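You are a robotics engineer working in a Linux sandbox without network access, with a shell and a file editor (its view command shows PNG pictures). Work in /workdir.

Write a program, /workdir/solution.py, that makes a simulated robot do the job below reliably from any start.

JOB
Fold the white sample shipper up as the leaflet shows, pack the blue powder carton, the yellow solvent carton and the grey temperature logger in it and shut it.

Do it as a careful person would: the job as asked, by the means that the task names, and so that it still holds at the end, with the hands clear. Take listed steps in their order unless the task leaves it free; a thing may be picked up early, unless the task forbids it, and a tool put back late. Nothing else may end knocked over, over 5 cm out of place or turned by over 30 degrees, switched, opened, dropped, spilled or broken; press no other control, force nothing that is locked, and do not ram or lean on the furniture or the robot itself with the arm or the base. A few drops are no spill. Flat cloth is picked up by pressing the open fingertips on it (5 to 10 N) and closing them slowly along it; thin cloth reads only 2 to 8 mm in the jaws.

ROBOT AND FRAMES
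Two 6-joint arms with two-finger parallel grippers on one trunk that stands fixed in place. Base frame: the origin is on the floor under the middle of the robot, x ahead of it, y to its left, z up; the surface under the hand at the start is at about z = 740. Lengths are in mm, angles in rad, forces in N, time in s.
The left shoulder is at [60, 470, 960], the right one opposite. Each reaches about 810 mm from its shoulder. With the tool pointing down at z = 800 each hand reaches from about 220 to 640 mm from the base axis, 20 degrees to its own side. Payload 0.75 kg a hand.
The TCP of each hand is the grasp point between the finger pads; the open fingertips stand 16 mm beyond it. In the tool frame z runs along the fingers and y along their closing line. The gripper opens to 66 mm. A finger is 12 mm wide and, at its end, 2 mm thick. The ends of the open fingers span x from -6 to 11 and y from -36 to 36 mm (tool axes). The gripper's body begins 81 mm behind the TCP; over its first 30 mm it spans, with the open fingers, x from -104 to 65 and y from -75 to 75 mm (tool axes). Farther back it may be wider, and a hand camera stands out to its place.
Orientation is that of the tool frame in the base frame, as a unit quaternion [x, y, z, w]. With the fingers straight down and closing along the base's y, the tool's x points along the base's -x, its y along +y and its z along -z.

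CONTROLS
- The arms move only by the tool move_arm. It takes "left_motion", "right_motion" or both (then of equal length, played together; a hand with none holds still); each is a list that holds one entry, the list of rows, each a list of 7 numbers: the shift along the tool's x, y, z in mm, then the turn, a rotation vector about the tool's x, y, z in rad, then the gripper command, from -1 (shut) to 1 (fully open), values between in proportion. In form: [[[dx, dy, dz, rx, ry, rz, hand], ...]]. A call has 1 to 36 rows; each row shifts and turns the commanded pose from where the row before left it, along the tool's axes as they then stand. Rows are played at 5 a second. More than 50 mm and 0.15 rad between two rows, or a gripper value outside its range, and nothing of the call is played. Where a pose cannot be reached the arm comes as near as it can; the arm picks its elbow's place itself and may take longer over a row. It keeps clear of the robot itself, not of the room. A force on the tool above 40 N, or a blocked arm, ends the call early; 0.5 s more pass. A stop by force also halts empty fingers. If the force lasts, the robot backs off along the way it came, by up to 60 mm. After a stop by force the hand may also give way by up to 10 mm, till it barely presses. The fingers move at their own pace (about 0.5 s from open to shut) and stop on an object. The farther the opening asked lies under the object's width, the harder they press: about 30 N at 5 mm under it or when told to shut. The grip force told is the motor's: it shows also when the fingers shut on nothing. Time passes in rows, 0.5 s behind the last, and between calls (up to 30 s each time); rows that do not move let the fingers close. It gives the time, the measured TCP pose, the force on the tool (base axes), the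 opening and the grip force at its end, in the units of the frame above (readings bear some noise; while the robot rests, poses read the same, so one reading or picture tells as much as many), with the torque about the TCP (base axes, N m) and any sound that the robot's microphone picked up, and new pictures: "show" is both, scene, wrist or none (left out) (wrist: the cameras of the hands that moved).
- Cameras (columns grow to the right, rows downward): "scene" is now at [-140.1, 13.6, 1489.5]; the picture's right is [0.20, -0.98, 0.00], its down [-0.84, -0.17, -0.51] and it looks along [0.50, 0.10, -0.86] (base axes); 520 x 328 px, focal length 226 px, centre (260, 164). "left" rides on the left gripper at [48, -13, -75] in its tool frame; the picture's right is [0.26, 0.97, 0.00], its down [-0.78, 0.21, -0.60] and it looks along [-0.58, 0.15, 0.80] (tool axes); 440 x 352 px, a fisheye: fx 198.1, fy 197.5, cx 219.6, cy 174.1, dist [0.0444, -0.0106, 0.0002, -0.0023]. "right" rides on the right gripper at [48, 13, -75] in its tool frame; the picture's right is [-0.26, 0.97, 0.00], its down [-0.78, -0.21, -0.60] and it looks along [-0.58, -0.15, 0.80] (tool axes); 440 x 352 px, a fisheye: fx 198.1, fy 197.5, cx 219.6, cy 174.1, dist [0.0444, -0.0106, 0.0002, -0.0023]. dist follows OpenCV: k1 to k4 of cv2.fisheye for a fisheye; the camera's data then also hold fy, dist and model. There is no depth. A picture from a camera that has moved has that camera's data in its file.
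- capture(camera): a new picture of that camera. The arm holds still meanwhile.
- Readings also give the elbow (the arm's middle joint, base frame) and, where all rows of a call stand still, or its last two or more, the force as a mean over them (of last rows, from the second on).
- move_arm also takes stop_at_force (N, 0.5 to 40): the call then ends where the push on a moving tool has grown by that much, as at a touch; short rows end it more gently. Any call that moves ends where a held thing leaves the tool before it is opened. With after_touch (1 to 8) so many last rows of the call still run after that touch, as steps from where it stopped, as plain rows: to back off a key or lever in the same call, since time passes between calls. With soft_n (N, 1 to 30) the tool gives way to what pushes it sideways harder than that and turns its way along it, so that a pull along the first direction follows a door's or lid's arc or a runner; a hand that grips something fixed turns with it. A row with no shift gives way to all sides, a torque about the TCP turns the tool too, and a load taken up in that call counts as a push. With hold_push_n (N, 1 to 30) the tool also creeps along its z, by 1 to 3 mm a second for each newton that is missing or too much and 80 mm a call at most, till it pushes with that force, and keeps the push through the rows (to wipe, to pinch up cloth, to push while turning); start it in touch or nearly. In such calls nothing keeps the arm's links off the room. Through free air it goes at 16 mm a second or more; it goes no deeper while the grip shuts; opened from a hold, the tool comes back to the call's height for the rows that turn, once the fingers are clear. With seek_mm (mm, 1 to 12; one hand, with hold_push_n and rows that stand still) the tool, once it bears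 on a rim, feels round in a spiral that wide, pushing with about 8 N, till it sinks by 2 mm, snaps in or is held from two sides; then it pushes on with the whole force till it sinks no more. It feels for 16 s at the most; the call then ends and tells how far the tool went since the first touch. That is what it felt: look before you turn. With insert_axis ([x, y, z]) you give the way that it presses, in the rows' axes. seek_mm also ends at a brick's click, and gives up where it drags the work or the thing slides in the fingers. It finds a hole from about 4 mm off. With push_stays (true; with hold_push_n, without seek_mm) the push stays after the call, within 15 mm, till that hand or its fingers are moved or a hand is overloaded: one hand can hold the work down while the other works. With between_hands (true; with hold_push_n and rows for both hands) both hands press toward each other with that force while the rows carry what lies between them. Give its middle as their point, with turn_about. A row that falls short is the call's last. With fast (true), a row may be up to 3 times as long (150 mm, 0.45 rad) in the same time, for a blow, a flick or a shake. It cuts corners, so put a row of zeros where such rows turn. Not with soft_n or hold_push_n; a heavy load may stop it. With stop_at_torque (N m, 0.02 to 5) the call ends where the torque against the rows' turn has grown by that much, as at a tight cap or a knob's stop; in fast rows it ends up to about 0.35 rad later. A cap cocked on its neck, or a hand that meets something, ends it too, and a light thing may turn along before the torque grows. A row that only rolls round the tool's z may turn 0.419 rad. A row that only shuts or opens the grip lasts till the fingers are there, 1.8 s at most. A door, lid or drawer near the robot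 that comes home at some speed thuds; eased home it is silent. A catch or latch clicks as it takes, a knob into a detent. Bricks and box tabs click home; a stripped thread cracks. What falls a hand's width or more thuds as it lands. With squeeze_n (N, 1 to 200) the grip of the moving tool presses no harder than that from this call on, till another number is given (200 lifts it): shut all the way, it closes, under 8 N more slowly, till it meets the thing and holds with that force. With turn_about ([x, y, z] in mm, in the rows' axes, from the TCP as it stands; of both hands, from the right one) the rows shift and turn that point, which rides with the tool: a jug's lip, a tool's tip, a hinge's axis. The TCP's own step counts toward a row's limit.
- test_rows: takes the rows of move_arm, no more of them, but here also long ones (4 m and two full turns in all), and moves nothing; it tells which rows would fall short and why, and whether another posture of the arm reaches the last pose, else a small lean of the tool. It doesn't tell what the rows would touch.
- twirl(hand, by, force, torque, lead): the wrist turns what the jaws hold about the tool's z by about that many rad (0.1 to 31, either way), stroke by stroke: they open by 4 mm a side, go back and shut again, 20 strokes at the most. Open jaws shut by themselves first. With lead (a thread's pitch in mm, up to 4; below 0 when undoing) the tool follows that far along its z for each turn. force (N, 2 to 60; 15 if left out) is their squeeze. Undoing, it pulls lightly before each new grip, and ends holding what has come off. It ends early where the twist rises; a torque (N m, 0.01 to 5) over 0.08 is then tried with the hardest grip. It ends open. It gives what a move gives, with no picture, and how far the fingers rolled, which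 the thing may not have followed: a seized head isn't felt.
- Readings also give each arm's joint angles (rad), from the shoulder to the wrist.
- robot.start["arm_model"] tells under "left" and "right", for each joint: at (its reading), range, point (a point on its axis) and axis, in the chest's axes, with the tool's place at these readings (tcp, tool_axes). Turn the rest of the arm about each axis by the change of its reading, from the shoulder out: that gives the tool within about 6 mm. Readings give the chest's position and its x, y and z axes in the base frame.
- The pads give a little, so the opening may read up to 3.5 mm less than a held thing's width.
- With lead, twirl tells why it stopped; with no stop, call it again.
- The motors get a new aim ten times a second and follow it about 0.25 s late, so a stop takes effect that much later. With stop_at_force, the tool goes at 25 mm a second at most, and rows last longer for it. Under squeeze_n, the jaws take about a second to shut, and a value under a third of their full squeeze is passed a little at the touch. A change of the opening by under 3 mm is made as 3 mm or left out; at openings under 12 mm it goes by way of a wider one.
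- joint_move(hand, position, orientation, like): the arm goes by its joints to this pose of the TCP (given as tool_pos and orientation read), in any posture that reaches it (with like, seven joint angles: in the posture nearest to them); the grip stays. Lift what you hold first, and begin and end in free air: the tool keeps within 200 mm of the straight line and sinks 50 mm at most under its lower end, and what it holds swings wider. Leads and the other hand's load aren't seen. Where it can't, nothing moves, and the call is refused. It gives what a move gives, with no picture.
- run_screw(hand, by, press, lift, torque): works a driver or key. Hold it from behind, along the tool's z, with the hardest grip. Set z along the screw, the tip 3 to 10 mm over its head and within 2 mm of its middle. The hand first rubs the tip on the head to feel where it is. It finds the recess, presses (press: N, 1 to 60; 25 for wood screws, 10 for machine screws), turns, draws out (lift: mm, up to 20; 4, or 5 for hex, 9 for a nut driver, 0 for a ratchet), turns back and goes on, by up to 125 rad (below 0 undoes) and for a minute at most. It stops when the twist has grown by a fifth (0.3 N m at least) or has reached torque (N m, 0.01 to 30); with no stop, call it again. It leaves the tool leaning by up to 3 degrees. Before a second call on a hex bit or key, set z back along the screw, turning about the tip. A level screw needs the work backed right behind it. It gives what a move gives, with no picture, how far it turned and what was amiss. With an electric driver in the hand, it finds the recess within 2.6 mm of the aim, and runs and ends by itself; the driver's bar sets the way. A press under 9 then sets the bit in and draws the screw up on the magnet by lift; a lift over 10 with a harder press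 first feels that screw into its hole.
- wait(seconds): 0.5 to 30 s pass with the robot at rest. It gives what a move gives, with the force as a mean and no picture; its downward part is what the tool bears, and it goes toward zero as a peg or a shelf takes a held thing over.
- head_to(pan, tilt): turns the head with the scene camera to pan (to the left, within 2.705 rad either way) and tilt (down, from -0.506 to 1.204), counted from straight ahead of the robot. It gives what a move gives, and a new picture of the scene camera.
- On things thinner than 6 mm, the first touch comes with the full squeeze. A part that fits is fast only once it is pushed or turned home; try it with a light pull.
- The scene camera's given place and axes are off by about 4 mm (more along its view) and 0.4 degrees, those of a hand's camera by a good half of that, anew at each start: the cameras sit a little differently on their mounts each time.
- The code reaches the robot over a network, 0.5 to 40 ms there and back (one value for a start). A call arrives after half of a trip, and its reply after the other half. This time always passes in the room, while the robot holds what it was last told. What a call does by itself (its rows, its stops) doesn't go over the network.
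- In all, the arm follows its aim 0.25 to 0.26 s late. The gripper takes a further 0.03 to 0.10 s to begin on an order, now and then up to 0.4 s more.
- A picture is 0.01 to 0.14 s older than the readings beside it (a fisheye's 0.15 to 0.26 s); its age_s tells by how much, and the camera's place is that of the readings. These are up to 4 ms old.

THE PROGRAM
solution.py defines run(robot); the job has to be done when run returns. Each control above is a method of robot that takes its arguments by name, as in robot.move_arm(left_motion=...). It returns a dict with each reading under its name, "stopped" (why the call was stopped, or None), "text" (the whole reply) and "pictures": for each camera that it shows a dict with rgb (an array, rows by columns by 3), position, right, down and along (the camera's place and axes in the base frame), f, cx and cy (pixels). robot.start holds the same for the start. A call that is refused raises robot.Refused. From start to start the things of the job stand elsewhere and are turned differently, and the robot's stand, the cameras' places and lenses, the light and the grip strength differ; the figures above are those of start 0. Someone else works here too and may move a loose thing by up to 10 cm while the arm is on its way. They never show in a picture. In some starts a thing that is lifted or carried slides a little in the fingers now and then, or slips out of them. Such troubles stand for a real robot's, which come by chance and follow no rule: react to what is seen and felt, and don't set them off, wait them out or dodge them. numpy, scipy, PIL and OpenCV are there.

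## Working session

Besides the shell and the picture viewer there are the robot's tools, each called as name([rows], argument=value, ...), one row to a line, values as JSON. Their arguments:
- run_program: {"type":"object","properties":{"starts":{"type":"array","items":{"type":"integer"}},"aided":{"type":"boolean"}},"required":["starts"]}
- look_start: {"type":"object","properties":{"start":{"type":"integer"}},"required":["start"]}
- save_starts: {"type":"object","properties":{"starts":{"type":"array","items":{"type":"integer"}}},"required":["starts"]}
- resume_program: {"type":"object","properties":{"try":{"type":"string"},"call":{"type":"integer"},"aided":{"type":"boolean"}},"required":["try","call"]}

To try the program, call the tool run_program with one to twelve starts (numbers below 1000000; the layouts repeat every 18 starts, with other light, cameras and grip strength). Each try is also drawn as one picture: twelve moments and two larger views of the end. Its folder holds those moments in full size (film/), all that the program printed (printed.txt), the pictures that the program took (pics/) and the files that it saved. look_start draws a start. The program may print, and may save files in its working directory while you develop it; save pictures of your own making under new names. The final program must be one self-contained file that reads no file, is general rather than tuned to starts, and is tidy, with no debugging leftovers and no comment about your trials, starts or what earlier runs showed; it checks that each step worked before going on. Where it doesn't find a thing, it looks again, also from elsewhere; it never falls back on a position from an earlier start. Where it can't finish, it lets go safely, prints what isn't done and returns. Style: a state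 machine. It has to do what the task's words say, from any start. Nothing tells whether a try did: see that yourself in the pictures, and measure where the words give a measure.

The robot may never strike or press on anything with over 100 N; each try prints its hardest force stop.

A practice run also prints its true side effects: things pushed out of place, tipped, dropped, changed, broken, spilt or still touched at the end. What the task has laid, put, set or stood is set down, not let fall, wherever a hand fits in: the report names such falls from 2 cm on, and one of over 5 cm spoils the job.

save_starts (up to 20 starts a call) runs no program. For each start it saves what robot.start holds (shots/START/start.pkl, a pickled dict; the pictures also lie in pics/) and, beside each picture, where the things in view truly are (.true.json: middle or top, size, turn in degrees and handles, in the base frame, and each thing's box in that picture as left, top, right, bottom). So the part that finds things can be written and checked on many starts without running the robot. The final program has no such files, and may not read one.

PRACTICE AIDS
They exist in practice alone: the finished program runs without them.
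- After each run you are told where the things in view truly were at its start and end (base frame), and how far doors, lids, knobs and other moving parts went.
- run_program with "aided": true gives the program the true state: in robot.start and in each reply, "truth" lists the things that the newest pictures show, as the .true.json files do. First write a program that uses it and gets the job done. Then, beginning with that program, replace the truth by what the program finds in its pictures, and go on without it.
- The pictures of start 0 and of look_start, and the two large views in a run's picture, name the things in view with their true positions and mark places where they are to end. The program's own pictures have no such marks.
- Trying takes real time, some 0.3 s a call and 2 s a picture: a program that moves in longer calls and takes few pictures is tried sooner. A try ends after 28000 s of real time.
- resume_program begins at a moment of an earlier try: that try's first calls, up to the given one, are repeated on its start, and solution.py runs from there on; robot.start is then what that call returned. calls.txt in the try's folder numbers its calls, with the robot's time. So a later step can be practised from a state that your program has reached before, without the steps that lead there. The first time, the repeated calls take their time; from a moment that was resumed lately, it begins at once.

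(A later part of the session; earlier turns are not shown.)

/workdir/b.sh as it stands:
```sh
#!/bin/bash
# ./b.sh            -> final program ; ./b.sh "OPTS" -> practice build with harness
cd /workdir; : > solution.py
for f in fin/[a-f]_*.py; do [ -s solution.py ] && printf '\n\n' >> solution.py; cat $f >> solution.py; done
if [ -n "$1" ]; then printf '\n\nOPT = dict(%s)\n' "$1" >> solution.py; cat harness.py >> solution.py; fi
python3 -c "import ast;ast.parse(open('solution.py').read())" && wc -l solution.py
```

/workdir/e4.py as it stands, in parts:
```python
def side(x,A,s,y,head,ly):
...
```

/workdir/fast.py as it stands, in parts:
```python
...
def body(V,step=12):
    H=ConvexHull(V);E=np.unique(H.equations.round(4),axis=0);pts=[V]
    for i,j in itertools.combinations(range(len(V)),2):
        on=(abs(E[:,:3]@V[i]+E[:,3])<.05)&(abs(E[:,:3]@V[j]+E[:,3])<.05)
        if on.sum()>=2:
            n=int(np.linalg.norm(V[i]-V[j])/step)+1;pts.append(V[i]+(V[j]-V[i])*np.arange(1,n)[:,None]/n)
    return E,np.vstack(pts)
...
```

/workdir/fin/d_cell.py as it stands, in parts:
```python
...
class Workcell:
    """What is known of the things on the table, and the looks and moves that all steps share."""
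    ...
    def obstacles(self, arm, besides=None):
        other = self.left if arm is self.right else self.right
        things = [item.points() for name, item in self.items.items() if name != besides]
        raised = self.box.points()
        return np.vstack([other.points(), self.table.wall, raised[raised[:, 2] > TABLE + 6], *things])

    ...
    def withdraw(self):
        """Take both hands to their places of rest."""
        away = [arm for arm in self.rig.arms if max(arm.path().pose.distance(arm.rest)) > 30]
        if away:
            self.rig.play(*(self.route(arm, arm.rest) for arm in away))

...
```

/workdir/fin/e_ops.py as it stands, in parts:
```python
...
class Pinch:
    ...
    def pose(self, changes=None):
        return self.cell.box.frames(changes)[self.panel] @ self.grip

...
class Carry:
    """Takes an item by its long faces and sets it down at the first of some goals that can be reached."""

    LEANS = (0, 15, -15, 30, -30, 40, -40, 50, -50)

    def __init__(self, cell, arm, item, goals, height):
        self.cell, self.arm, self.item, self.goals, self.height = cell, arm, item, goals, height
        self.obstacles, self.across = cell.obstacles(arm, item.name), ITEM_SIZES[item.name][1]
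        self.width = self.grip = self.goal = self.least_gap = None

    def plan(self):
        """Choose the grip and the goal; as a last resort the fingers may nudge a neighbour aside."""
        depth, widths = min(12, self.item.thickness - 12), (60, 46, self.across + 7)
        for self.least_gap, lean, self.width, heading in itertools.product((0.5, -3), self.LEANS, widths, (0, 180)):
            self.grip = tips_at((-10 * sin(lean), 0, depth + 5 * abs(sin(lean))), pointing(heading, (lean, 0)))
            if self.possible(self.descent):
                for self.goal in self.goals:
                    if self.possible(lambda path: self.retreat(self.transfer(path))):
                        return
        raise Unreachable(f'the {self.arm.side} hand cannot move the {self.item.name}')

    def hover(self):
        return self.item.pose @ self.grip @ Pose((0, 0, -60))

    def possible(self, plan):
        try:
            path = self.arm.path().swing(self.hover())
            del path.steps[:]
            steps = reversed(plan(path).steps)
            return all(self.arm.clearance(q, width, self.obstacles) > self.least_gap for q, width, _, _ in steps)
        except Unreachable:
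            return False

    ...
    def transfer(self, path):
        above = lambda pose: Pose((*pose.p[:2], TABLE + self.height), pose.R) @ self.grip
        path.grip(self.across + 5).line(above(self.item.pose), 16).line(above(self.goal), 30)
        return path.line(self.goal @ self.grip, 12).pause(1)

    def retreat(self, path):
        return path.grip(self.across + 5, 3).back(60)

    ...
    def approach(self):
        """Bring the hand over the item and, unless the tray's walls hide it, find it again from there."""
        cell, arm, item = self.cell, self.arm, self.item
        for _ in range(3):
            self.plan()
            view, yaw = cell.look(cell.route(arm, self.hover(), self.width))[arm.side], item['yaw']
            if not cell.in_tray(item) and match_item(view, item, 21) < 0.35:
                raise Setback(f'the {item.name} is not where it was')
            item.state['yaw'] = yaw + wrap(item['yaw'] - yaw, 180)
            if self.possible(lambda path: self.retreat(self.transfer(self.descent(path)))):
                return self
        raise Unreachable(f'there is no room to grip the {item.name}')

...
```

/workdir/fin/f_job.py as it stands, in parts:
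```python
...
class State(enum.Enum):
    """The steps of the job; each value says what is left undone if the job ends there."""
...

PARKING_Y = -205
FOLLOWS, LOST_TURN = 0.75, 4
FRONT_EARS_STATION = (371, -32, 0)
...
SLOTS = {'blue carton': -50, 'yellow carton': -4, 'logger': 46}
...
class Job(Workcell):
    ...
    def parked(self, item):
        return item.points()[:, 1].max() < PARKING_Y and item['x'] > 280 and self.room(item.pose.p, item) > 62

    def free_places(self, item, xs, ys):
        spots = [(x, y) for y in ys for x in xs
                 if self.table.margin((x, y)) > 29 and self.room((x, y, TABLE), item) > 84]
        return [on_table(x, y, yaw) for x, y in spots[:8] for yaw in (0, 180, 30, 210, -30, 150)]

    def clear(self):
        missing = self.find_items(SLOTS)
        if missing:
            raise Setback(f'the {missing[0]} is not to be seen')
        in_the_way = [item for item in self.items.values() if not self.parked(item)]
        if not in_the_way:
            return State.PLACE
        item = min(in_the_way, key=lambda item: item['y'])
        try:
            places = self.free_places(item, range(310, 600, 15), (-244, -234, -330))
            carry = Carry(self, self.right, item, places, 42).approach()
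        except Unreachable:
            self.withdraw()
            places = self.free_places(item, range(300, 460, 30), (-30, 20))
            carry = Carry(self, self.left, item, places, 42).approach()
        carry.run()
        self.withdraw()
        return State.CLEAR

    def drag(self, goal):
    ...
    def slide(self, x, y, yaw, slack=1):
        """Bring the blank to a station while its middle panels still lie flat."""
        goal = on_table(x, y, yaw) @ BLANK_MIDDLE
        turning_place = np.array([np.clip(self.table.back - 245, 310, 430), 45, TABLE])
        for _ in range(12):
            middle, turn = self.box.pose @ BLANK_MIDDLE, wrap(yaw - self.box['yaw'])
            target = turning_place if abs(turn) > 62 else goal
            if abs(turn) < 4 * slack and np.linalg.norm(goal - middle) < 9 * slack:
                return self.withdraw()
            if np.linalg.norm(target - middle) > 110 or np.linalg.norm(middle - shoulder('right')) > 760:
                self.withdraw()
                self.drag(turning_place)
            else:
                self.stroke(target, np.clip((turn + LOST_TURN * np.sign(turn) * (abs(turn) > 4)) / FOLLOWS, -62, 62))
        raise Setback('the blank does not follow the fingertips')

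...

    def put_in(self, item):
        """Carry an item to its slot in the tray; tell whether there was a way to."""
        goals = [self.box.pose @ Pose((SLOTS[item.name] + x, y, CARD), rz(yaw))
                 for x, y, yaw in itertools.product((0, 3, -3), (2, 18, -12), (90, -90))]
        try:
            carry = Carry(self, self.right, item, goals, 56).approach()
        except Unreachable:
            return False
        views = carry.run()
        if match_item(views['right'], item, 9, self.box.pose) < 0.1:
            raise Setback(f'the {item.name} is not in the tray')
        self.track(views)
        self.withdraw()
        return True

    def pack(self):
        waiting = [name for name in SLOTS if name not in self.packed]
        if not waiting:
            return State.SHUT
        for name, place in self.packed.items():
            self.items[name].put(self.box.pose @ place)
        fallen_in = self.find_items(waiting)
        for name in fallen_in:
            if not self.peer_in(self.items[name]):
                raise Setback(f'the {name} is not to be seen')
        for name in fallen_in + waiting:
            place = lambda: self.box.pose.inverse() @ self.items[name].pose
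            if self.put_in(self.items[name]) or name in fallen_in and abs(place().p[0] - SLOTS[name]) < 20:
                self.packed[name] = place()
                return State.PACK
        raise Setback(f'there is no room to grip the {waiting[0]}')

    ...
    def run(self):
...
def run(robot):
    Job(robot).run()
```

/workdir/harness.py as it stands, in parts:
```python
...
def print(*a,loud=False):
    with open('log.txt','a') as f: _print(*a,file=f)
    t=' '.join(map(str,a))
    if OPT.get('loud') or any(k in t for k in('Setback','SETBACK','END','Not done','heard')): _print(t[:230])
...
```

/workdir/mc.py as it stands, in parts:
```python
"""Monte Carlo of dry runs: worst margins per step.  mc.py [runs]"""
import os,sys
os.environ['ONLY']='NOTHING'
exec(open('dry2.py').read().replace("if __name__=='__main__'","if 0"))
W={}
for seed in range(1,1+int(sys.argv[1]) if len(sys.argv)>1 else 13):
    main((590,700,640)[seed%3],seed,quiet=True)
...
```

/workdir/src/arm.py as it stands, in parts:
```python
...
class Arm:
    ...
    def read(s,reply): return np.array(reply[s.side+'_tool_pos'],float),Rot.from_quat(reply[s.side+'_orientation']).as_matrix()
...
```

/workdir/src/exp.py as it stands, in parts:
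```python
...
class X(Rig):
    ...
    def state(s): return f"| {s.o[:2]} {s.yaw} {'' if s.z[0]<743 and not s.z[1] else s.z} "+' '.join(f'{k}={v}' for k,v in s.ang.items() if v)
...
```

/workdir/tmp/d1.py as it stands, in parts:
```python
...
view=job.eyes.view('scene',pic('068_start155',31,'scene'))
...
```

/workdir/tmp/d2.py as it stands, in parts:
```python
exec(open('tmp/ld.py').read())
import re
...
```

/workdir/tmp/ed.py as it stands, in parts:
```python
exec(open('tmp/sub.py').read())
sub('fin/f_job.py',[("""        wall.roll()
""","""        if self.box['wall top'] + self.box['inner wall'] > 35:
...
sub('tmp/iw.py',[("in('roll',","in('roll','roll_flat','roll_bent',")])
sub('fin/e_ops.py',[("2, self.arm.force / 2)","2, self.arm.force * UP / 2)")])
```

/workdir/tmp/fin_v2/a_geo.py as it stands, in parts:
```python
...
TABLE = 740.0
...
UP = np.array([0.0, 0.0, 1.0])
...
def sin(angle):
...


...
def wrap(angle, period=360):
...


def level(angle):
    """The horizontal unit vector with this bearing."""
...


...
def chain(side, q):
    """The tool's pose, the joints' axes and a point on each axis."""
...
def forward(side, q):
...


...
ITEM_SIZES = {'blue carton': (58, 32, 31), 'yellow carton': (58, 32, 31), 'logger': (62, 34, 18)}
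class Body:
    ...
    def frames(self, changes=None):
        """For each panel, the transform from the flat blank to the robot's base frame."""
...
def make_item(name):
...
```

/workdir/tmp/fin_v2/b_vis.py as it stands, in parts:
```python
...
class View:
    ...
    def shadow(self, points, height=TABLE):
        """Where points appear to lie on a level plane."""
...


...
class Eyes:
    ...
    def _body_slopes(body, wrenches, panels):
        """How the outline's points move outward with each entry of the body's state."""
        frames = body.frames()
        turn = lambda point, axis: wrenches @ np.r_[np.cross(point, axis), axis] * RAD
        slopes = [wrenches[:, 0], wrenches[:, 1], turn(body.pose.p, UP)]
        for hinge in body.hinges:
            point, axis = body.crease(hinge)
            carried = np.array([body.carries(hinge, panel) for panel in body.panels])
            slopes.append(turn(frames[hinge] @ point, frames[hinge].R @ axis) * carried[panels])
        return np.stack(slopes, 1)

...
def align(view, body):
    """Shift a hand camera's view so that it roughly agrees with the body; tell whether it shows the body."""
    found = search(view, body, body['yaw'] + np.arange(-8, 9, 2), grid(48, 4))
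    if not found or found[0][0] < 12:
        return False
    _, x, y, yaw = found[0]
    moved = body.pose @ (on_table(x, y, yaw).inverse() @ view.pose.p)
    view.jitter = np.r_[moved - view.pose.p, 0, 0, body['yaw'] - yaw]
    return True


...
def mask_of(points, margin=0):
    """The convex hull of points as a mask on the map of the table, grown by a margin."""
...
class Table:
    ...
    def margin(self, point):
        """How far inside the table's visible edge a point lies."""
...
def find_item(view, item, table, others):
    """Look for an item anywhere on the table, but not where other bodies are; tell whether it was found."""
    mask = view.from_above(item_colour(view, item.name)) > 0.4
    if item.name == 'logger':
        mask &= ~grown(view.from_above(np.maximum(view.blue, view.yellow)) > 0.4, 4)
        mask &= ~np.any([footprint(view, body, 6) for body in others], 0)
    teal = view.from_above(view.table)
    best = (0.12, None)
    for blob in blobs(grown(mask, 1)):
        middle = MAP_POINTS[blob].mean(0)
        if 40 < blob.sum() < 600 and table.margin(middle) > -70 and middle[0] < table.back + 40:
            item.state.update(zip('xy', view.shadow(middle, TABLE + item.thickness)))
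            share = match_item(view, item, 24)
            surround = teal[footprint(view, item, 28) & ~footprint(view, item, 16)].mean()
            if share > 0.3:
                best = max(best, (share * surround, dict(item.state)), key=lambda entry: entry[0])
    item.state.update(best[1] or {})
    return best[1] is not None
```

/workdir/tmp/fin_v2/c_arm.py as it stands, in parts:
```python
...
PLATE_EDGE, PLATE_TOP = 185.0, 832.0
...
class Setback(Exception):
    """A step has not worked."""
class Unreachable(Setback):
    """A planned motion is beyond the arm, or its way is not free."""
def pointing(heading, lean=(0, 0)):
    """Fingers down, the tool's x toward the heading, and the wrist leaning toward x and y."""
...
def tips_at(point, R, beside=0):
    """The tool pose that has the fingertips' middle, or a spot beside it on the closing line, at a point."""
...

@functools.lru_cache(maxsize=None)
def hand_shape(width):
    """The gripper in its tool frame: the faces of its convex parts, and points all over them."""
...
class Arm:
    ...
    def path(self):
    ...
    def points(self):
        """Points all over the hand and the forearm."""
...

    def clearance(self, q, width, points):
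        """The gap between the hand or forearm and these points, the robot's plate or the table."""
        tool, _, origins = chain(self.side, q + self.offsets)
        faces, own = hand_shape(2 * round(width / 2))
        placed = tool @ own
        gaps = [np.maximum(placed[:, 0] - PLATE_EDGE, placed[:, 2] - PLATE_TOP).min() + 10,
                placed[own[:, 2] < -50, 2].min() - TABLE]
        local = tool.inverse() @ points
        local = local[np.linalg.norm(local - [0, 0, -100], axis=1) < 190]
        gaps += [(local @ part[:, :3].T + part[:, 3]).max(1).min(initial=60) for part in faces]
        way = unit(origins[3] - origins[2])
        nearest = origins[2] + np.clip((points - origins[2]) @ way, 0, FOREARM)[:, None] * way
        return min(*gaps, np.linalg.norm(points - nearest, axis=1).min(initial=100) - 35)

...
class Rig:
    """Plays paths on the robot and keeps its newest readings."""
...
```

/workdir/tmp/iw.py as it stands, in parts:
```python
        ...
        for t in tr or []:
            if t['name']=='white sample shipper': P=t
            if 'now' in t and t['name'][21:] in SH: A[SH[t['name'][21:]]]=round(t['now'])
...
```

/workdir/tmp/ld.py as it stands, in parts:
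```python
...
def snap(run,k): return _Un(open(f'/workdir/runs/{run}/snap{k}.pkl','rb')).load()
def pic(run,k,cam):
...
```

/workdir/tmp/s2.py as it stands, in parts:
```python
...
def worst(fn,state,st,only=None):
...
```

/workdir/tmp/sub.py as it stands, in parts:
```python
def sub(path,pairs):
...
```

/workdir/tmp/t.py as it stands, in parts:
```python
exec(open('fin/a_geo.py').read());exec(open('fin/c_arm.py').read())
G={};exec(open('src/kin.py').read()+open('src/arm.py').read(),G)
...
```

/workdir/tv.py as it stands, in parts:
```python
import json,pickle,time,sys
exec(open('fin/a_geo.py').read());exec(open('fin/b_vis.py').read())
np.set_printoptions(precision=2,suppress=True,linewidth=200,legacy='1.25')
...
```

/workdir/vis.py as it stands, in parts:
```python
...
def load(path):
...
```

```bash
cd /workdir && cat tmp/sub.py && cp -r fin tmp/fin_v3 && cat > tmp/e.py <<'E'
exec(open('tmp/sub.py').read())
sub('fin/b_vis.py',[("""    frames = body.frames()
    return np.any([mask_of(view.shadow(frames[panel] @ rim), margin) for panel, (rim, _, _) in body.rims.items()], 0)
""","""    frames = body.frames()
    solids = [frames[panel] @ np.vstack([rim, rim + UP * body.thickness]) for panel, (rim, _, _) in body.rims.items()]
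    return np.any([mask_of(view.shadow(points), margin) for points in solids], 0)
"""),
("""            if share > 0.3:
""","""            if share > 0.3 and all(np.linalg.norm(item.pose.p - other.pose.p) > 26 for other in others):
""")])
sub('fin/c_arm.py',[("""    def clearance(self, q, width, points):
        \"\"\"The gap between the hand or forearm and these points, the robot's plate or the table.\"\"\"
        tool, _, origins = chain(self.side, q + self.offsets)
        faces, own = hand_shape(2 * round(width / 2))
        placed = tool @ own
        gaps = [np.maximum(placed[:, 0] - PLATE_EDGE, placed[:, 2] - PLATE_TOP).min() + 10,
                placed[own[:, 2] < -50, 2].min() - TABLE]
""","""    def clears_plate(self, q, width):
        \"\"\"Whether the hand keeps off the robot's plate, both truly and as the robot reckons.\"\"\"
        own = hand_shape(2 * round(width / 2))[1]
        return all(plate_gap(forward(self.side, angles) @ own) > 4 for angles in (q, q + self.offsets))

    def clearance(self, q, width, points):
        \"\"\"The gap between the hand or forearm and these points, the robot's plate or the table.\"\"\"
        tool, _, origins = chain(self.side, q + self.offsets)
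        faces, own = hand_shape(2 * round(width / 2))
        placed = tool @ own
        gaps = [plate_gap(placed) + 10, placed[own[:, 2] < -50, 2].min() - TABLE]
"""),
("""@functools.lru_cache(maxsize=None)
def hand_shape""","""def plate_gap(points):
    \"\"\"How far points stay in front of the plate that carries the arms, or above it.\"\"\"
    return np.maximum(points[:, 0] - PLATE_EDGE, points[:, 2] - PLATE_TOP).min()


@functools.lru_cache(maxsize=None)
def hand_shape""")])
sub('fin/e_ops.py',[("""    \"\"\"Takes an item by its long faces and sets it down at the first of some goals that can be reached.\"\"\"

    LEANS = (0, 15, -15, 30, -30, 40, -40, 50, -50)

    def __init__(self, cell, arm, item, goals, height):
        self.cell, self.arm, self.item, self.goals, self.height = cell, arm, item, goals, height
        self.obstacles, self.across = cell.obstacles(arm, item.name), ITEM_SIZES[item.name][1]
        self.width = self.grip = self.goal = self.least_gap = None

    def plan(self):
        \"\"\"Choose the grip and the goal; as a last resort the fingers may nudge a neighbour aside.\"\"\"
        depth, widths = min(12, self.item.thickness - 12), (60, 46, self.across + 7)
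        for self.least_gap, lean, self.width, heading in itertools.product((0.5, -3), self.LEANS, widths, (0, 180)):
            self.grip = tips_at((-10 * sin(lean), 0, depth + 5 * abs(sin(lean))), pointing(heading, (lean, 0)))
            if self.possible(self.descent):
                for self.goal in self.goals:
                    if self.possible(lambda path: self.retreat(self.transfer(path))):
                        return
        raise Unreachable(f'the {self.arm.side} hand cannot move the {self.item.name}')
""","""    \"\"\"Takes an item by its long faces and sets it down at the first of some goals that can be reached.

    The hand keeps one of `GAPS` from other things; with the last, the fingers may nudge a neighbour aside.
    \"\"\"

    LEANS = (0, 15, -15, 30, -30, 40, -40, 50, -50)
    GAPS = (0.5, -3)

    def __init__(self, cell, arm, item, goals, height, gap):
        self.cell, self.arm, self.item, self.goals, self.height, self.gap = cell, arm, item, goals, height, gap
        self.obstacles, self.across = cell.obstacles(arm, item.name), ITEM_SIZES[item.name][1]
        self.width = self.grip = self.goal = None

    def plan(self):
        \"\"\"Choose the grip and the goal; tell whether there are any that do.\"\"\"
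        depth, widths = min(12, self.item.thickness - 12), (60, 46, self.across + 7)
        for lean, self.width, heading in itertools.product(self.LEANS, widths, (0, 180)):
            self.grip = tips_at((-10 * sin(lean), 0, depth + 5 * abs(sin(lean))), pointing(heading, (lean, 0)))
            if self.possible(self.descent):
                for self.goal in self.goals:
                    if self.possible(lambda path: self.retreat(self.transfer(path))):
                        return True
        return False
"""),
("""            steps = reversed(plan(path).steps)
            return all(self.arm.clearance(q, width, self.obstacles) > self.least_gap for q, width, _, _ in steps)
""","""            return all(self.arm.clears_plate(q, width) and self.arm.clearance(q, width, self.obstacles) > self.gap
                       for q, width, _, _ in reversed(plan(path).steps))
"""),
("""        \"\"\"Bring the hand over the item and, unless the tray's walls hide it, find it again from there.\"\"\"
        cell, arm, item = self.cell, self.arm, self.item
        for _ in range(3):
            self.plan()
""","""        \"\"\"Bring the hand over the item and find it again from there; tell whether it can be carried.\"\"\"
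        cell, arm, item = self.cell, self.arm, self.item
        for _ in range(3):
            if not self.plan():
                break
"""),
("""                return self
        raise Unreachable(f'there is no room to grip the {item.name}')
""","""                return True
        cell.withdraw()
        return False
""")])
sub('fin/f_job.py',[("""        in_the_way = [item for item in self.items.values() if not self.parked(item)]
        if not in_the_way:
            return State.PLACE
        item = min(in_the_way, key=lambda item: item['y'])
        try:
            places = self.free_places(item, range(310, 600, 15), (-244, -234, -330))
            carry = Carry(self, self.right, item, places, 42).approach()
        except Unreachable:
            self.withdraw()
            places = self.free_places(item, range(300, 460, 30), (-30, 20))
            carry = Carry(self, self.left, item, places, 42).approach()
        carry.run()
        self.withdraw()
        return State.CLEAR
""","""        in_the_way = sorted((item for item in self.items.values() if not self.parked(item)), key=lambda item: item['y'])
        if not in_the_way:
            return State.PLACE
        for gap, arm, item in itertools.product(Carry.GAPS, (self.right, self.left), in_the_way):
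            carry = Carry(self, arm, item, self.free_places(item, *PLACES[arm.side]), 42, gap)
            if carry.approach():
                carry.run()
                self.withdraw()
                return State.CLEAR
        raise Setback(f'there is no room to grip the {in_the_way[0].name}')
"""),
("""PARKING_Y = -205
""","""# the right hand parks the items at its end of the table; the left hand passes on those that only it can take
PLACES = {'right': (range(310, 600, 15), (-244, -234, -330)), 'left': (range(300, 460, 30), (-30, 20))}
PARKING_Y = -205
"""),
("""    def put_in(self, item):""","""    def put_in(self, item, gap):"""),
("""        try:
            carry = Carry(self, self.right, item, goals, 56).approach()
        except Unreachable:
            return False
""","""        carry = Carry(self, self.right, item, goals, 56, gap)
        if not carry.approach():
            return False
"""),
("""        for name in fallen_in + waiting:
""","""        for gap, name in itertools.product(Carry.GAPS, fallen_in + waiting):
"""),
("self.put_in(self.items[name]) or","self.put_in(self.items[name], gap) or")])
E
python3 tmp/e.py && python3 tmp/d1.py 2>/dev/null; for l in $(seq 0 17); do for d in runs/0[5-6]*; do s=${d##*start}; [ $((s%18)) = $l ] && grep -q "CLEAR" $d/log.txt 2>/dev/null && grep -q "== 0 SURVEY" $d/log.txt && echo -n "${d#runs/} "; done; echo; done; nproc
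```

```text
def sub(path,pairs):
    s=open(path).read()
    for a,b in pairs:
        assert s.count(a)==1,(path,a,s.count(a))
        s=s.replace(a,b)
    open(path,'w').write(s)
blue carton [ 298.99 -243.96] -> 306.49416077325264 -246.961880203116 0.0 share 0.7669327259063721 sur 0.5899057
True
yellow carton [ 471.71 -233.79] -> 489.70539442861883 -241.29106851665614 0.0 share 0.8628643155097961 sur 0.6696017
True
logger [ 397.76 -244.6 ] -> 399.25723835078173 -244.60181877066535 177.0 share 0.6945176720619202 sur 0.5109642
True
061_start108 068_start126 068_start144 
061_start109 068_start127 068_start145 
050_start20 053_start20 
061_start111 
061_start112 
050_start23 053_start23 
050_start24 053_start24 
050_start25 053_start25 
061_start116 
050_start27 053_start27 
053_start10 
050_start29 061_start119 068_start137 068_start155 
050_start12 053_start12 
061_start121 
050_start32 053_start32 
061_start123 
050_start16 053_start16 061_start106 068_start124 068_start142 
050_start17 061_start107 068_start125 068_start143 
2
```

```bash
cd /workdir && cat >> tmp/ld.py <<'E'
def replies(run):
    f=open(f'/workdir/runs/{run}/replies.pkl','rb');out=[]
    while 1:
        try: out.append(pickle.load(f))
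        except EOFError: return out
ITEM_TRUE={'logger':'grey temperature logger','blue carton':'blue powder carton','yellow carton':'yellow solvent carton'}
LAY='068_start126 068_start127 053_start20 061_start111 061_start112 053_start23 053_start24 053_start25 061_start116 053_start27 053_start10 068_start155 053_start12 061_start121 053_start32 061_start123 068_start124 068_start125'.split()
def states(run): return [(int(l.split()[1]),l.split()[2]) for l in open(f'/workdir/runs/{run}/log.txt') if l.startswith('==')]
E
cat > tmp/t_clear.py <<'E'
"""dry CLEAR on every layout, with items displaced"""
exec(open('tmp/ld.py').read())
import time
def play(self,*paths,show='none',**o):
    for p in paths:
        if p.steps: q,w,f,l=p.steps[-1];p.arm.q,p.arm.width,p.arm.force=q,w,f
    return dict(pictures={})
Rig.play=play;Carry.gripped=lambda s:True
Workcell.look=lambda s,*p:(s.rig.play(*p),collections.defaultdict(int))[1]
Workcell.find_items=lambda *a:[]
def match_item(v,it,*a):
    it.state.update(x=it['x']+rng.normal()*1.5,y=it['y']+rng.normal()*1.5,yaw=it['yaw']+rng.normal()*2);return 1
_run=Carry.run
def crun(s): LOG.append(f"{s.arm.side[0]}:{s.item.name[0]}"+('!' if s.gap<0 else ''));return _run(s)
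Carry.run=crun
seeds=range(*map(int,sys.argv[1:3]))
for L,run in enumerate(LAY):
    k=[c for c,s in states(run) if s=='CLEAR'][0];out=[]
    truth={t['name']:t for r in replies(run)[:k] for t in r[5] or []}
    for seed in seeds:
        rng=np.random.default_rng(seed*100+L);job,h=snap(run,k);LOG=[]
        for a in job.rig.arms: a.offsets=rng.normal(size=6)*[.7,.5,.5,2,1.5,2]
        e=rng.normal(size=2)*5
        for n,tn in ITEM_TRUE.items():
            it=job.items[n]=make_item(n);t=truth[tn];it.state.update(x=t['centre'][0]+e[0],y=t['centre'][1]+e[1],yaw=t['yaw'])
        if seed>=100:
            it=job.items[rng.choice(list(ITEM_TRUE))];s0=dict(it.state)
            while 1:
                d=level(rng.uniform(0,360))*rng.uniform(30,100);it.state.update(x=s0['x']+d[0],y=s0['y']+d[1],yaw=s0['yaw']+rng.uniform(-30,30))
                P=it.points();O=np.vstack([job.box.points()]+[o.points() for o in job.items.values() if o is not it])
                if it['x']>225 and job.table.margin(it.pose.p)>25 and np.linalg.norm(P[:,None,:2]-O[None,:,:2],axis=2).min()>12: break
        desc={n[0]:(round(i['x']),round(i['y']),round(i['yaw'])) for n,i in job.items.items()};t0=time.time()
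        try:
            for i in range(9):
                if job.clear() is State.PLACE: break
            else: LOG.append('LOOP')
        except Setback as x: LOG.append(f'FAIL {x} {desc}')
        out.append(' '.join(LOG)+f' {time.time()-t0:.0f}s')
    print(L,' | '.join(out),flush=True)
E
(timeout 560 python3 tmp/t_clear.py 0 4 > tmp/o1 2>&1 &  timeout 560 python3 tmp/t_clear.py 100 104 > tmp/o2 2>&1; wait); cat tmp/o1 tmp/o2
```

```text
0 r:b r:y l:l r:l 1s | r:b r:l r:y 0s | r:b r:l r:y 0s | r:b r:l r:y 0s
1 r:b r:l r:y 0s | r:b r:l r:y 0s | r:b r:l r:y 0s | r:b r:l r:y 0s
2 r:y r:l 0s | r:y r:l 0s | r:y r:l 0s | r:y r:l 0s
3 r:b r:l r:y 0s | r:b r:l r:y 0s | r:b r:l r:y 0s | r:b r:l r:y 0s
4 r:l l:y r:y l:b r:b 0s | r:l l:y r:y l:b r:b 0s | r:l l:y r:y l:b r:b 0s | r:l l:y r:y l:b r:b 0s
5 r:y r:b l:l r:l 0s | r:y r:b l:l r:l 0s | r:y r:b l:l r:l 0s | r:y r:b l:l r:l 0s
6 r:l r:y r:b 0s | r:l r:y r:b 0s | r:l r:y r:b 0s | r:l r:y r:b 0s
7 r:b r:y r:l 0s | r:b r:y r:l 0s | r:b r:y r:l 0s | r:b r:y r:l 0s
8 r:y r:l l:b r:b 0s | r:y r:l l:b r:b 0s | r:y r:l l:b r:b 0s | r:y r:l l:b r:b 0s
9 r:b r:y r:l 0s | r:b r:y r:l 0s | r:b r:y r:l 0s | r:b r:y r:l 0s
10 r:b r:y l:l r:l 0s | r:b r:y l:l r:l 0s | r:b r:y l:l r:l 0s | r:b r:y l:l r:l 0s
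11 r:b r:l r:y 0s | r:b r:l r:y 0s | r:b r:l r:y 0s | r:b r:l r:y 0s
12 r:y r:b r:l 0s | r:y r:b r:l 0s | r:y r:b r:l 0s | r:y r:b r:l 0s
13 r:b r:l l:y r:y 0s | r:b r:l l:y r:y 0s | r:b r:l l:y r:y 0s | r:b r:l l:y r:y 0s
14 r:b r:l l:y r:y 0s | r:b r:y r:l 0s | r:b r:y r:l 0s | r:b r:l l:y r:y 0s
15 r:b r:l r:y 0s | r:b r:l r:y 0s | r:b r:l r:y 0s | r:b r:l r:y 0s
16 r:l r:b l:y r:y 0s | r:l r:b l:y r:y 0s | r:l r:b r:y 0s | r:l r:b l:y r:y 0s
17 r:b r:y r:l 0s | r:b r:y r:l 0s | r:b r:y r:l 0s | r:b r:y r:l 0s
0 r:b r:l r:y 0s | r:b r:y l:l r:l 1s | r:b r:l r:y 0s | r:b r:l r:y 0s
1 r:b r:l r:y 0s | r:b r:l r:y 0s | r:b r:l r:y 0s | r:b r:l r:y 0s
2 r:y r:l 0s | r:l r:y 0s | r:y r:l 0s | r:y r:l 0s
3 r:b r:l r:y 0s | r:b r:l r:y 0s | r:b r:l r:y 0s | r:b r:l r:y 0s
4 r:l l:y r:y l:b r:b 0s | r:l l:y r:y l:b r:b 0s | r:l l:y r:y l:b r:b 0s | r:l r:y l:b r:b 0s
5 r:y r:b l:l r:l 0s | r:y r:b l:l r:l 0s | r:y r:b l:l r:l 0s | r:y r:b l:l r:l 0s
6 r:l r:y r:b 0s | r:l r:y r:b 0s | r:l r:y r:b 0s | r:l r:y r:b 0s
7 r:b r:y r:l 0s | r:b r:l r:y 0s | r:b r:y r:l 0s | r:b r:y r:l 0s
8 r:l r:y l:b r:b 0s | r:l r:y l:b r:b 0s | r:y r:l l:b r:b 0s | r:y r:l l:b r:b 0s
9 r:b r:y r:l 0s | r:b r:y r:l 0s | r:b r:y r:l 0s | r:b r:l r:y 0s
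10 r:b r:y l:l r:l 0s | r:b r:y l:l r:l 0s | r:b r:y r:l 0s | r:b r:l r:y 0s
11 r:b r:l r:y 0s | r:b r:l r:y 0s | r:b r:l r:y 0s | r:l r:b r:y 0s
12 r:y r:b FAIL there is no room to grip the logger {'l': (609, -21, -96), 'b': (409, -82, 157), 'y': (521, -164, -64)} 0s | r:y r:b r:l 0s | r:y r:l r:b 0s | r:y r:b FAIL there is no room to grip the logger {'l': (592, -23, -99), 'b': (403, -79, 157), 'y': (515, -161, -64)} 0s
13 r:l r:b l:y r:y 0s | r:b r:l l:y r:y 0s | r:b r:l l:y r:y 0s | r:l r:b l:y r:y 0s
14 r:b r:y r:l 0s | r:b r:l r:y 0s | r:b r:y r:l 0s | r:b r:y r:l 0s
15 r:b r:l r:y 0s | r:b r:l r:y 0s | r:b r:l r:y 0s | r:b r:l l:y r:y 0s
16 r:l r:b l:y r:y 0s | r:l r:b FAIL there is no room to grip the yellow carton {'l': (464, -186, 162), 'b': (466, -89, -137), 'y': (609, 7, -3)} 0s | r:l r:b l:y r:y 0s | r:b r:y 0s
17 r:b r:y r:l 0s | r:b r:l r:y 0s | r:b r:y r:l 0s | r:b r:l l:y r:y 0s
```

```bash
cd /workdir && cat > tmp/t_items.py <<'E'
"""item detection on all saved overviews of CLEAR and PACK"""
exec(open('tmp/ld.py').read())
n=0;worst=[]
for d in sorted(glob.glob('runs/053*')+glob.glob('runs/06[18]*')+glob.glob('runs/069*')+glob.glob('runs/07*')):
    run=d[5:]
    if not os.path.exists(d+'/log.txt'): continue
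    R={r[0]:r for r in replies(run)}
    for k,s in states(run):
        if s not in('CLEAR','PACK') or k+1 not in R or R[k+1][1]!='head_to' or 'recover' in R[k+1][2]: continue
        try: job,h=snap(run,k)
        except Exception as e: continue
        truth={t['name']:t for t in R[k+1][5]};view=job.eyes.view('scene',pic(run,k+1,'scene'));others=[job.box]
        t=h['truth']['white sample shipper'];e=np.array([job.box['x'],job.box['y']])-t['centre'][:2]
        for name in SLOTS:
            if name in job.packed: continue
            it=make_item(name);ok=find_item(view,it,job.table,others);t=truth.get(ITEM_TRUE[name]);n+=1
            if ok: others.append(it)
            if not ok: print(run,k,name,'not found',t and t['centre']);continue
            if t is None: print(run,k,name,'found but not in view',it.pose.p);continue
            miss=np.linalg.norm(it.pose.p[:2]-t['centre'][:2]-e);worst.append(miss)
            if miss>14 or abs(wrap(it['yaw']-t['yaw'],180))>15: print(run,k,name,'miss %.0f'%miss,'yaw %.0f'%wrap(it['yaw']-t['yaw'],180),t['centre'])
print(n,np.percentile(worst,[50,90,99]))
E
time python3 tmp/t_items.py
```

```text
068_start155 36 logger not found [399.0, -243.0, 749.0]
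068_start155 46 logger not found [399.0, -243.0, 749.0]
068_start155 56 logger not found [399.0, -243.0, 749.0]
068_start155 66 logger not found [399.0, -243.0, 749.0]
068_start155 77 logger not found [399.0, -243.0, 749.0]
068_start155 87 logger not found [399.0, -243.0, 749.0]
068_start155 97 logger not found [399.0, -243.0, 749.0]
564 [2.98 6.06 8.9 ]
real	0m37.610s
user	0m37.270s
sys	0m0.370s
```

```bash
cd /workdir && ./b.sh && python3 mc.py 3 && ./b.sh "stop='LID', resume='061_start107/snap176', setbacks=3"
```

```text
2064 solution.py
front_wall.seat {'rfing': 7}
lid.fold {'lbox': 9}
shut.tuck_in {'lbox': -11}
shut.lift_off {'lbox': -10}
failures 0
2190 solution.py
```

resume_program(try="061_start107", call=176, aided=true)

```text
start 107: the program ran to its end; ended at 596 s after 11 calls; force stops 0; side effects: none; picture: runs/069_start107/film.png
truly, at the start (base frame, mm): white sample shipper middle [320.0, 231.0, 741.0], turned -84.0 degrees; blue powder carton middle [241.0, -142.0, 755.0], turned 34.0 degrees; white sample shipper inside top [322.0, 231.0, 743.0], turned -84.0 degrees; yellow solvent carton middle [456.0, -21.0, 755.0], turned 104.0 degrees; grey temperature logger middle [318.0, 14.0, 749.0], turned -83.0 degrees; white sample shipper right front ear middle [249.0, 115.0, 741.0], turned to -0.0 degrees (shut 90.0, open 0.0); white sample shipper right side middle [332.0, 123.0, 741.0], turned to 0.0 degrees (shut 90.0, open 0.0); white sample shipper right back ear middle [411.0, 132.0, 741.0], turned to 0.0 degrees (shut 90.0, open 0.0); white sample shipper left back ear middle [388.0, 347.0, 741.0], turned to 0.0 degrees (shut 90.0, open 0.0); white sample shipper left side middle [308.0, 338.0, 741.0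], turned to 0.0 degrees (shut 90.0, open 0.0); white sample shipper back wall middle [400.0, 239.0, 741.0], turned to -0.0 degrees (shut 90.0, open 0.0); white sample shipper left lid wing middle [468.0, 345.0, 741.0], turned to 0.0 degrees (shut 90.0, open 0.0); white sample shipper left front ear middle [226.0, 329.0, 741.0], turned to -0.0 degrees (shut 90.0, open 0.0); white sample shipper front wall middle [240.0, 222.0, 741.0], turned to -0.0 degrees (shut 90.0, open 0.0); white sample shipper wall top middle [215.0, 219.0, 741.0], turned to -0.0 degrees (shut 90.0, open 0.0); white sample shipper inner wall middle [191.0, 217.0, 741.0], turned to 0.0 degrees (shut 90.0, open 0.0)
truly, at the end (base frame, mm): white sample shipper middle [379.0, 29.0, 741.0], turned 0.0 degrees; blue powder carton middle [307.0, -244.0, 755.0], turned 0.0 degrees; white sample shipper inside top [379.0, 31.0, 743.0], turned 0.0 degrees; yellow solvent carton middle [398.0, -245.0, 755.0], turned -179.0 degrees; grey temperature logger middle [491.0, -245.0, 749.0], turned 0.0 degrees; white sample shipper lid flap middle [377.0, 257.0, 742.0], turned to 0.5 degrees (shut 90.0, open 0.0); white sample shipper left lid wing middle [280.0, 187.0, 742.0], turned to 0.8 degrees (shut 90.0, open 0.0); white sample shipper lid middle [377.0, 186.0, 742.0], turned to -0.3 degrees (shut 90.0, open 0.0); white sample shipper right lid wing middle [475.0, 189.0, 742.0], turned to 0.7 degrees (shut 90.0, open 0.0); white sample shipper left back ear middle [316.0, 86.0, 763.0], turned to 86.8 degrees (shut 90.0, open 0.0); white sample shipper back wall middle [378.0, 110.0, 742.0], turned to 0.2 degrees (shut 90.0, open 0.0)
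truly, parts that move: white sample shipper right front ear turns from 90 (shut) to 0 (open) degrees: -0 at the start, -0 to 90.2 on the way, 89.5 at the end; white sample shipper right side turns from 90 (shut) to 0 (open) degrees: 0 at the start, 0 to 89.7 on the way, 89.4 at the end; white sample shipper right back ear turns from 90 (shut) to 0 (open) degrees: 0 at the start, 0 to 87.1 on the way, 87.1 at the end; white sample shipper left back ear turns from 90 (shut) to 0 (open) degrees: 0 at the start, 0 to 86.9 on the way, 86.8 at the end; white sample shipper left side turns from 90 (shut) to 0 (open) degrees: 0 at the start, 0 to 88.6 on the way, 88.6 at the end; white sample shipper back wall turns from 90 (shut) to 0 (open) degrees: -0 at the start, -0 to 1 on the way, 0.2 at the end; white sample shipper left lid wing turns from 90 (shut) to 0 (open) degrees: 0 at the start, 0 to 0.8 on the way, 0.8 at the end; white sample shipper left front ear turns from 90 (shut) to 0 (open) degrees: -0 at the start, -0 to 89.6 on the way, 89.5 at the end
183 front_wall.seat heard: click, click
END t=596 real=30 at 379 29 0 err 3 -2 -1 RFE90(-0) LS89(+0) RS89(-0) LFE90(-0) LBE87(+0) RBE87(+0) FW89(+1) WT82(+0) IW97(+0)
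```

```bash
cd /workdir; ./b.sh "setbacks=6"
```

```text
2190 solution.py
```

run_program(starts=[162,164,165,166,167,168,169,170,171,172,174,176], aided=true)

```text
start 162: the program ran to its end; ended at 881 s after 284 calls; force stops 0; side effects: none; picture: runs/070_start162/film.png
truly, at the start (base frame, mm): white sample shipper middle [362.0, 279.0, 741.0], turned 6.0 degrees; blue powder carton middle [318.0, -79.0, 755.0], turned 115.0 degrees; white sample shipper inside top [362.0, 281.0, 743.0], turned 6.0 degrees; yellow solvent carton middle [312.0, 22.0, 755.0], turned 53.0 degrees; grey temperature logger middle [233.0, -63.0, 749.0], turned 54.0 degrees; white sample shipper back wall middle [354.0, 359.0, 741.0], turned to -0.0 degrees (shut 90.0, open 0.0); white sample shipper inner wall middle [375.0, 149.0, 741.0], turned to 0.0 degrees (shut 90.0, open 0.0); white sample shipper right back ear middle [462.0, 369.0, 741.0], turned to 0.0 degrees (shut 90.0, open 0.0); white sample shipper lid middle [347.0, 434.0, 741.0], turned to -0.0 degrees (shut 90.0, open 0.0); white sample shipper left front ear middle [263.0, 186.0, 741.0], turned to -0.0 degrees (shut 90.0, open 0.0); white sample shipper right side middle [470.0, 289.0, 741.0], turned to 0.0 degrees (shut 90.0, open 0.0); white sample shipper wall top middle [372.0, 174.0, 741.0], turned to -0.0 degrees (shut 90.0, open 0.0); white sample shipper right lid wing middle [444.0, 446.0, 741.0], turned to 0.0 degrees (shut 90.0, open 0.0); white sample shipper left back ear middle [247.0, 348.0, 741.0], turned to 0.0 degrees (shut 90.0, open 0.0); white sample shipper front wall middle [370.0, 198.0, 741.0], turned to -0.0 degrees (shut 90.0, open 0.0); white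 sample shipper left side middle [254.0, 268.0, 741.0], turned to 0.0 degrees (shut 90.0, open 0.0)
truly, at the end (base frame, mm): white sample shipper middle [386.0, -38.0, 741.0], turned -1.0 degrees; white sample shipper inside top [386.0, -36.0, 743.0], turned -1.0 degrees; white sample shipper wall top middle [385.0, -94.0, 784.0], turned to 90.8 degrees (shut 90.0, open 0.0); white sample shipper front wall middle [385.0, -97.0, 763.0], turned to 89.3 degrees (shut 90.0, open 0.0); white sample shipper inner wall middle [385.0, -90.0, 763.0], turned to 88.2 degrees (shut 90.0, open 0.0); white sample shipper lid flap middle [385.0, -86.0, 768.0], turned to 86.5 degrees (shut 90.0, open 0.0)
truly, parts that move: white sample shipper back wall turns from 90 (shut) to 0 (open) degrees: -0 at the start, -2.7 to 90.6 on the way, 87 at the end; white sample shipper inner wall turns from 90 (shut) to 0 (open) degrees: 0 at the start, 0 to 110 on the way, 88.2 at the end; white sample shipper right back ear turns from 90 (shut) to 0 (open) degrees: 0 at the start, -30.5 to 151.1 on the way, 89.3 at the end; white sample shipper lid turns from 90 (shut) to 0 (open) degrees: -0 at the start, -0.3 to 92.8 on the way, 92.8 at the end; white sample shipper left front ear turns from 90 (shut) to 0 (open) degrees: -0 at the start, -51.4 to 150.4 on the way, 89.6 at the end; white sample shipper right side turns from 90 (shut) to 0 (open) degrees: 0 at the start, 0 to 147.2 on the way, 89.5 at the end; white sample shipper wall top turns from 90 (shut) to 0 (open) degrees: -0 at the start, -0.5 to 97.9 on the way, 90.8 at the end; white sample shipper right lid wing turns from 90 (shut) to 0 (open) degrees: 0 at the start, 0 to 150.5 on the way, 87.7 at the end
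210 front_wall.seat heard: click, click
END t=881 real=723 at 386 -38 -1 err -3 8 1 LW88(+1) LID93(+0) IW88(+8) FL86(-28) LFE90(-9) WT91(-9) BW87(-3) LBE89(-2) FW89(-1) RW88(+1) LS90(+3) RBE89(-0) RS90(+2) RFE90(-8)

start 164: the program ran to its end; ended at 885 s after 291 calls; force stops 0; side effects: shipper is still touched; shipper front is still touched; picture: runs/070_start164/film.png
truly, at the start (base frame, mm): white sample shipper middle [431.0, 125.0, 741.0], turned -23.0 degrees; blue powder carton middle [351.0, -355.0, 755.0], turned -36.0 degrees; white sample shipper inside top [432.0, 127.0, 743.0], turned -23.0 degrees; yellow solvent carton middle [403.0, -133.0, 755.0], turned 165.0 degrees; grey temperature logger middle [309.0, -78.0, 749.0], turned -129.0 degrees; white sample shipper left front ear middle [300.0, 91.0, 741.0], turned to -0.0 degrees (shut 90.0, open 0.0); white sample shipper left side middle [332.0, 167.0, 741.0], turned to 0.0 degrees (shut 90.0, open 0.0); white sample shipper front wall middle [400.0, 51.0, 741.0], turned to -0.0 degrees (shut 90.0, open 0.0); white sample shipper wall top middle [390.0, 28.0, 741.0], turned to -0.0 degrees (shut 90.0, open 0.0); white sample shipper inner wall middle [381.0, 5.0, 741.0], turned to 0.0 degrees (shut 90.0, open 0.0); white sample shipper left back ear middle [363.0, 241.0, 741.0], turned to 0.0 degrees (shut 90.0, open 0.0); white sample shipper back wall middle [463.0, 200.0, 741.0], turned to -0.0 degrees (shut 90.0, open 0.0); white sample shipper right front ear middle [499.0, 7.0, 741.0], turned to -0.0 degrees (shut 90.0, open 0.0); white sample shipper right side middle [531.0, 83.0, 741.0], turned to 0.0 degrees (shut 90.0, open 0.0); white sample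 shipper left lid wing middle [403.0, 310.0, 741.0], turned to 0.0 degrees (shut 90.0, open 0.0); white sample shipper lid middle [492.0, 269.0, 741.0], turned to -0.0 degrees (shut 90.0, open 0.0)
truly, at the end (base frame, mm): white sample shipper middle [373.0, 38.0, 741.0], turned -2.0 degrees; blue powder carton middle [351.0, -355.0, 755.0], turned -36.0 degrees; white sample shipper inside top [373.0, 40.0, 743.0], turned -2.0 degrees; yellow solvent carton middle [317.0, -244.0, 755.0], turned 180.0 degrees; grey temperature logger middle [407.0, -243.0, 749.0], turned -180.0 degrees; white sample shipper back wall middle [375.0, 119.0, 741.0], turned to 0.3 degrees (shut 90.0, open 0.0); white sample shipper front wall middle [371.0, -27.0, 762.0], turned to 73.6 degrees (shut 90.0, open 0.0); white sample shipper right front ear middle [432.0, -20.0, 765.0], turned to 88.2 degrees (shut 90.0, open 0.0); white sample shipper inner wall middle [371.0, -11.0, 792.0], turned to 73.5 degrees (shut 90.0, open 0.0); white sample shipper wall top middle [371.0, -32.0, 786.0], turned to 26.0 degrees (shut 90.0, open 0.0); white sample shipper left back ear middle [312.0, 98.0, 763.0], turned to 86.0 degrees (shut 90.0, open 0.0); white sample shipper right back ear middle [438.0, 93.0, 764.0], turned to 86.8 degrees (shut 90.0, open 0.0); white sample shipper right side middle [461.0, 35.0, 763.0], turned to 85.8 degrees (shut 90.0, open 0.0); white sample shipper left front ear middle [311.0, -16.0, 763.0], turned to 88.8 degrees (shut 90.0, open 0.0); white sample shipper lid middle [378.0, 194.0, 742.0], turned to -0.3 degrees (shut 90.0, open 0.0); white sample shipper left side middle [286.0, 41.0, 763.0], turned to 89.2 degrees (shut 90.0, open 0.0)
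truly, parts that move: white sample shipper left front ear turns from 90 (shut) to 0 (open) degrees: -0 at the start, -39.6 to 150.8 on the way, 88.8 at the end; white sample shipper left side turns from 90 (shut) to 0 (open) degrees: 0 at the start, 0 to 149.2 on the way, 89.2 at the end; white sample shipper front wall turns from 90 (shut) to 0 (open) degrees: -0 at the start, -3.2 to 90 on the way, 73.6 at the end; white sample shipper wall top turns from 90 (shut) to 0 (open) degrees: -0 at the start, -0.3 to 96.5 on the way, 26 at the end; white sample shipper inner wall turns from 90 (shut) to 0 (open) degrees: 0 at the start, 0 to 127.5 on the way, 73.5 at the end; white sample shipper left back ear turns from 90 (shut) to 0 (open) degrees: 0 at the start, -39.5 to 150.5 on the way, 86 at the end; white sample shipper back wall turns from 90 (shut) to 0 (open) degrees: -0 at the start, -3 to 2.5 on the way, 0.3 at the end; white sample shipper right front ear turns from 90 (shut) to 0 (open) degrees: -0 at the start, -24.5 to 150.9 on the way, 88.2 at the end
15 SETBACK [('clear', 1664), ('run', 1544)]
Setback while moving the items out of the way: the yellow carton is not between the fingers.
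177 SETBACK [('front_wall', 1809), ('seat', 1408), ('squeeze', 1404)]
Setback while raising the front wall: the inner wall is not folded against the front wall.
203 SETBACK [('front_wall', 1809), ('seat', 1408), ('squeeze', 1404)]
Setback while raising the front wall: the inner wall is not folded against the front wall.
224 SETBACK [('front_wall', 1806), ('roll_bent', 1386), ('play', 1000)]
Setback while raising the front wall: a move ended early: stopped in row 31 (right hand): the held thing left the tool; the commanded pose is now the measured one.
250 SETBACK [('front_wall', 1809), ('seat', 1408), ('squeeze', 1404)]
Setback while raising the front wall: the inner wall is not folded against the front wall.
265 SETBACK [('front_wall', 1806), ('roll_bent', 1386), ('play', 1000)]
Setback while raising the front wall: a move ended early: stopped in row 31 (right hand): the held thing left the tool; the commanded pose is now the measured one.
291 SETBACK [('front_wall', 1809), ('seat', 1408), ('squeeze', 1404)]
END t=885 real=683 at 373 38 -2 err -2 4 2 LBE86(+1) IW74(+2) RFE88(-1) LS89(-2) WT26(+15) FW74(-22) LFE89(-1) RBE87(+0) RS86(-0)

start 165: the program ran to its end; ended at 1376 s after 423 calls; force stops 0; side effects: none; picture: runs/070_start165/film.png
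truly, at the start (base frame, mm): white sample shipper middle [472.0, 174.0, 741.0], turned 70.0 degrees; blue powder carton middle [359.0, -209.0, 755.0], turned 82.0 degrees; white sample shipper inside top [470.0, 175.0, 743.0], turned 70.0 degrees; yellow solvent carton middle [327.0, -8.0, 755.0], turned -170.0 degrees; grey temperature logger middle [524.0, -60.0, 749.0], turned -137.0 degrees; white sample shipper back wall middle [396.0, 201.0, 741.0], turned to -0.0 degrees (shut 90.0, open 0.0); white sample shipper lid middle [325.0, 227.0, 741.0], turned to -0.0 degrees (shut 90.0, open 0.0); white sample shipper left back ear middle [360.0, 100.0, 741.0], turned to 0.0 degrees (shut 90.0, open 0.0); white sample shipper left lid wing middle [289.0, 136.0, 741.0], turned to 0.0 degrees (shut 90.0, open 0.0); white sample shipper right back ear middle [433.0, 303.0, 741.0], turned to 0.0 degrees (shut 90.0, open 0.0); white sample shipper right lid wing middle [355.0, 320.0, 741.0], turned to 0.0 degrees (shut 90.0, open 0.0); white sample shipper lid flap middle [258.0, 251.0, 741.0], turned to 0.0 degrees (shut 90.0, open 0.0); white sample shipper left side middle [436.0, 72.0, 741.0], turned to 0.0 degrees (shut 90.0, open 0.0); white sample shipper right side middle [508.0, 276.0, 741.0], turned to 0.0 degrees (shut 90.0, open 0.0); white sample shipper front wall middle [548.0, 147.0, 741.0], turned to -0.0 degrees (shut 90.0, open 0.0); white sample shipper wall top middle [572.0, 139.0, 741.0], turned to -0.0 degrees (shut 90.0, open 0.0)
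truly, at the end (base frame, mm): white sample shipper inside top [394.0, -36.0, 743.0], turned 0.0 degrees; white sample shipper wall top middle [394.0, -94.0, 785.0], turned to 83.6 degrees (shut 90.0, open 0.0); white sample shipper front wall middle [395.0, -97.0, 763.0], turned to 89.3 degrees (shut 90.0, open 0.0); white sample shipper inner wall middle [394.0, -90.0, 764.0], turned to 95.4 degrees (shut 90.0, open 0.0); white sample shipper lid flap middle [394.0, -85.0, 765.0], turned to 85.6 degrees (shut 90.0, open 0.0)
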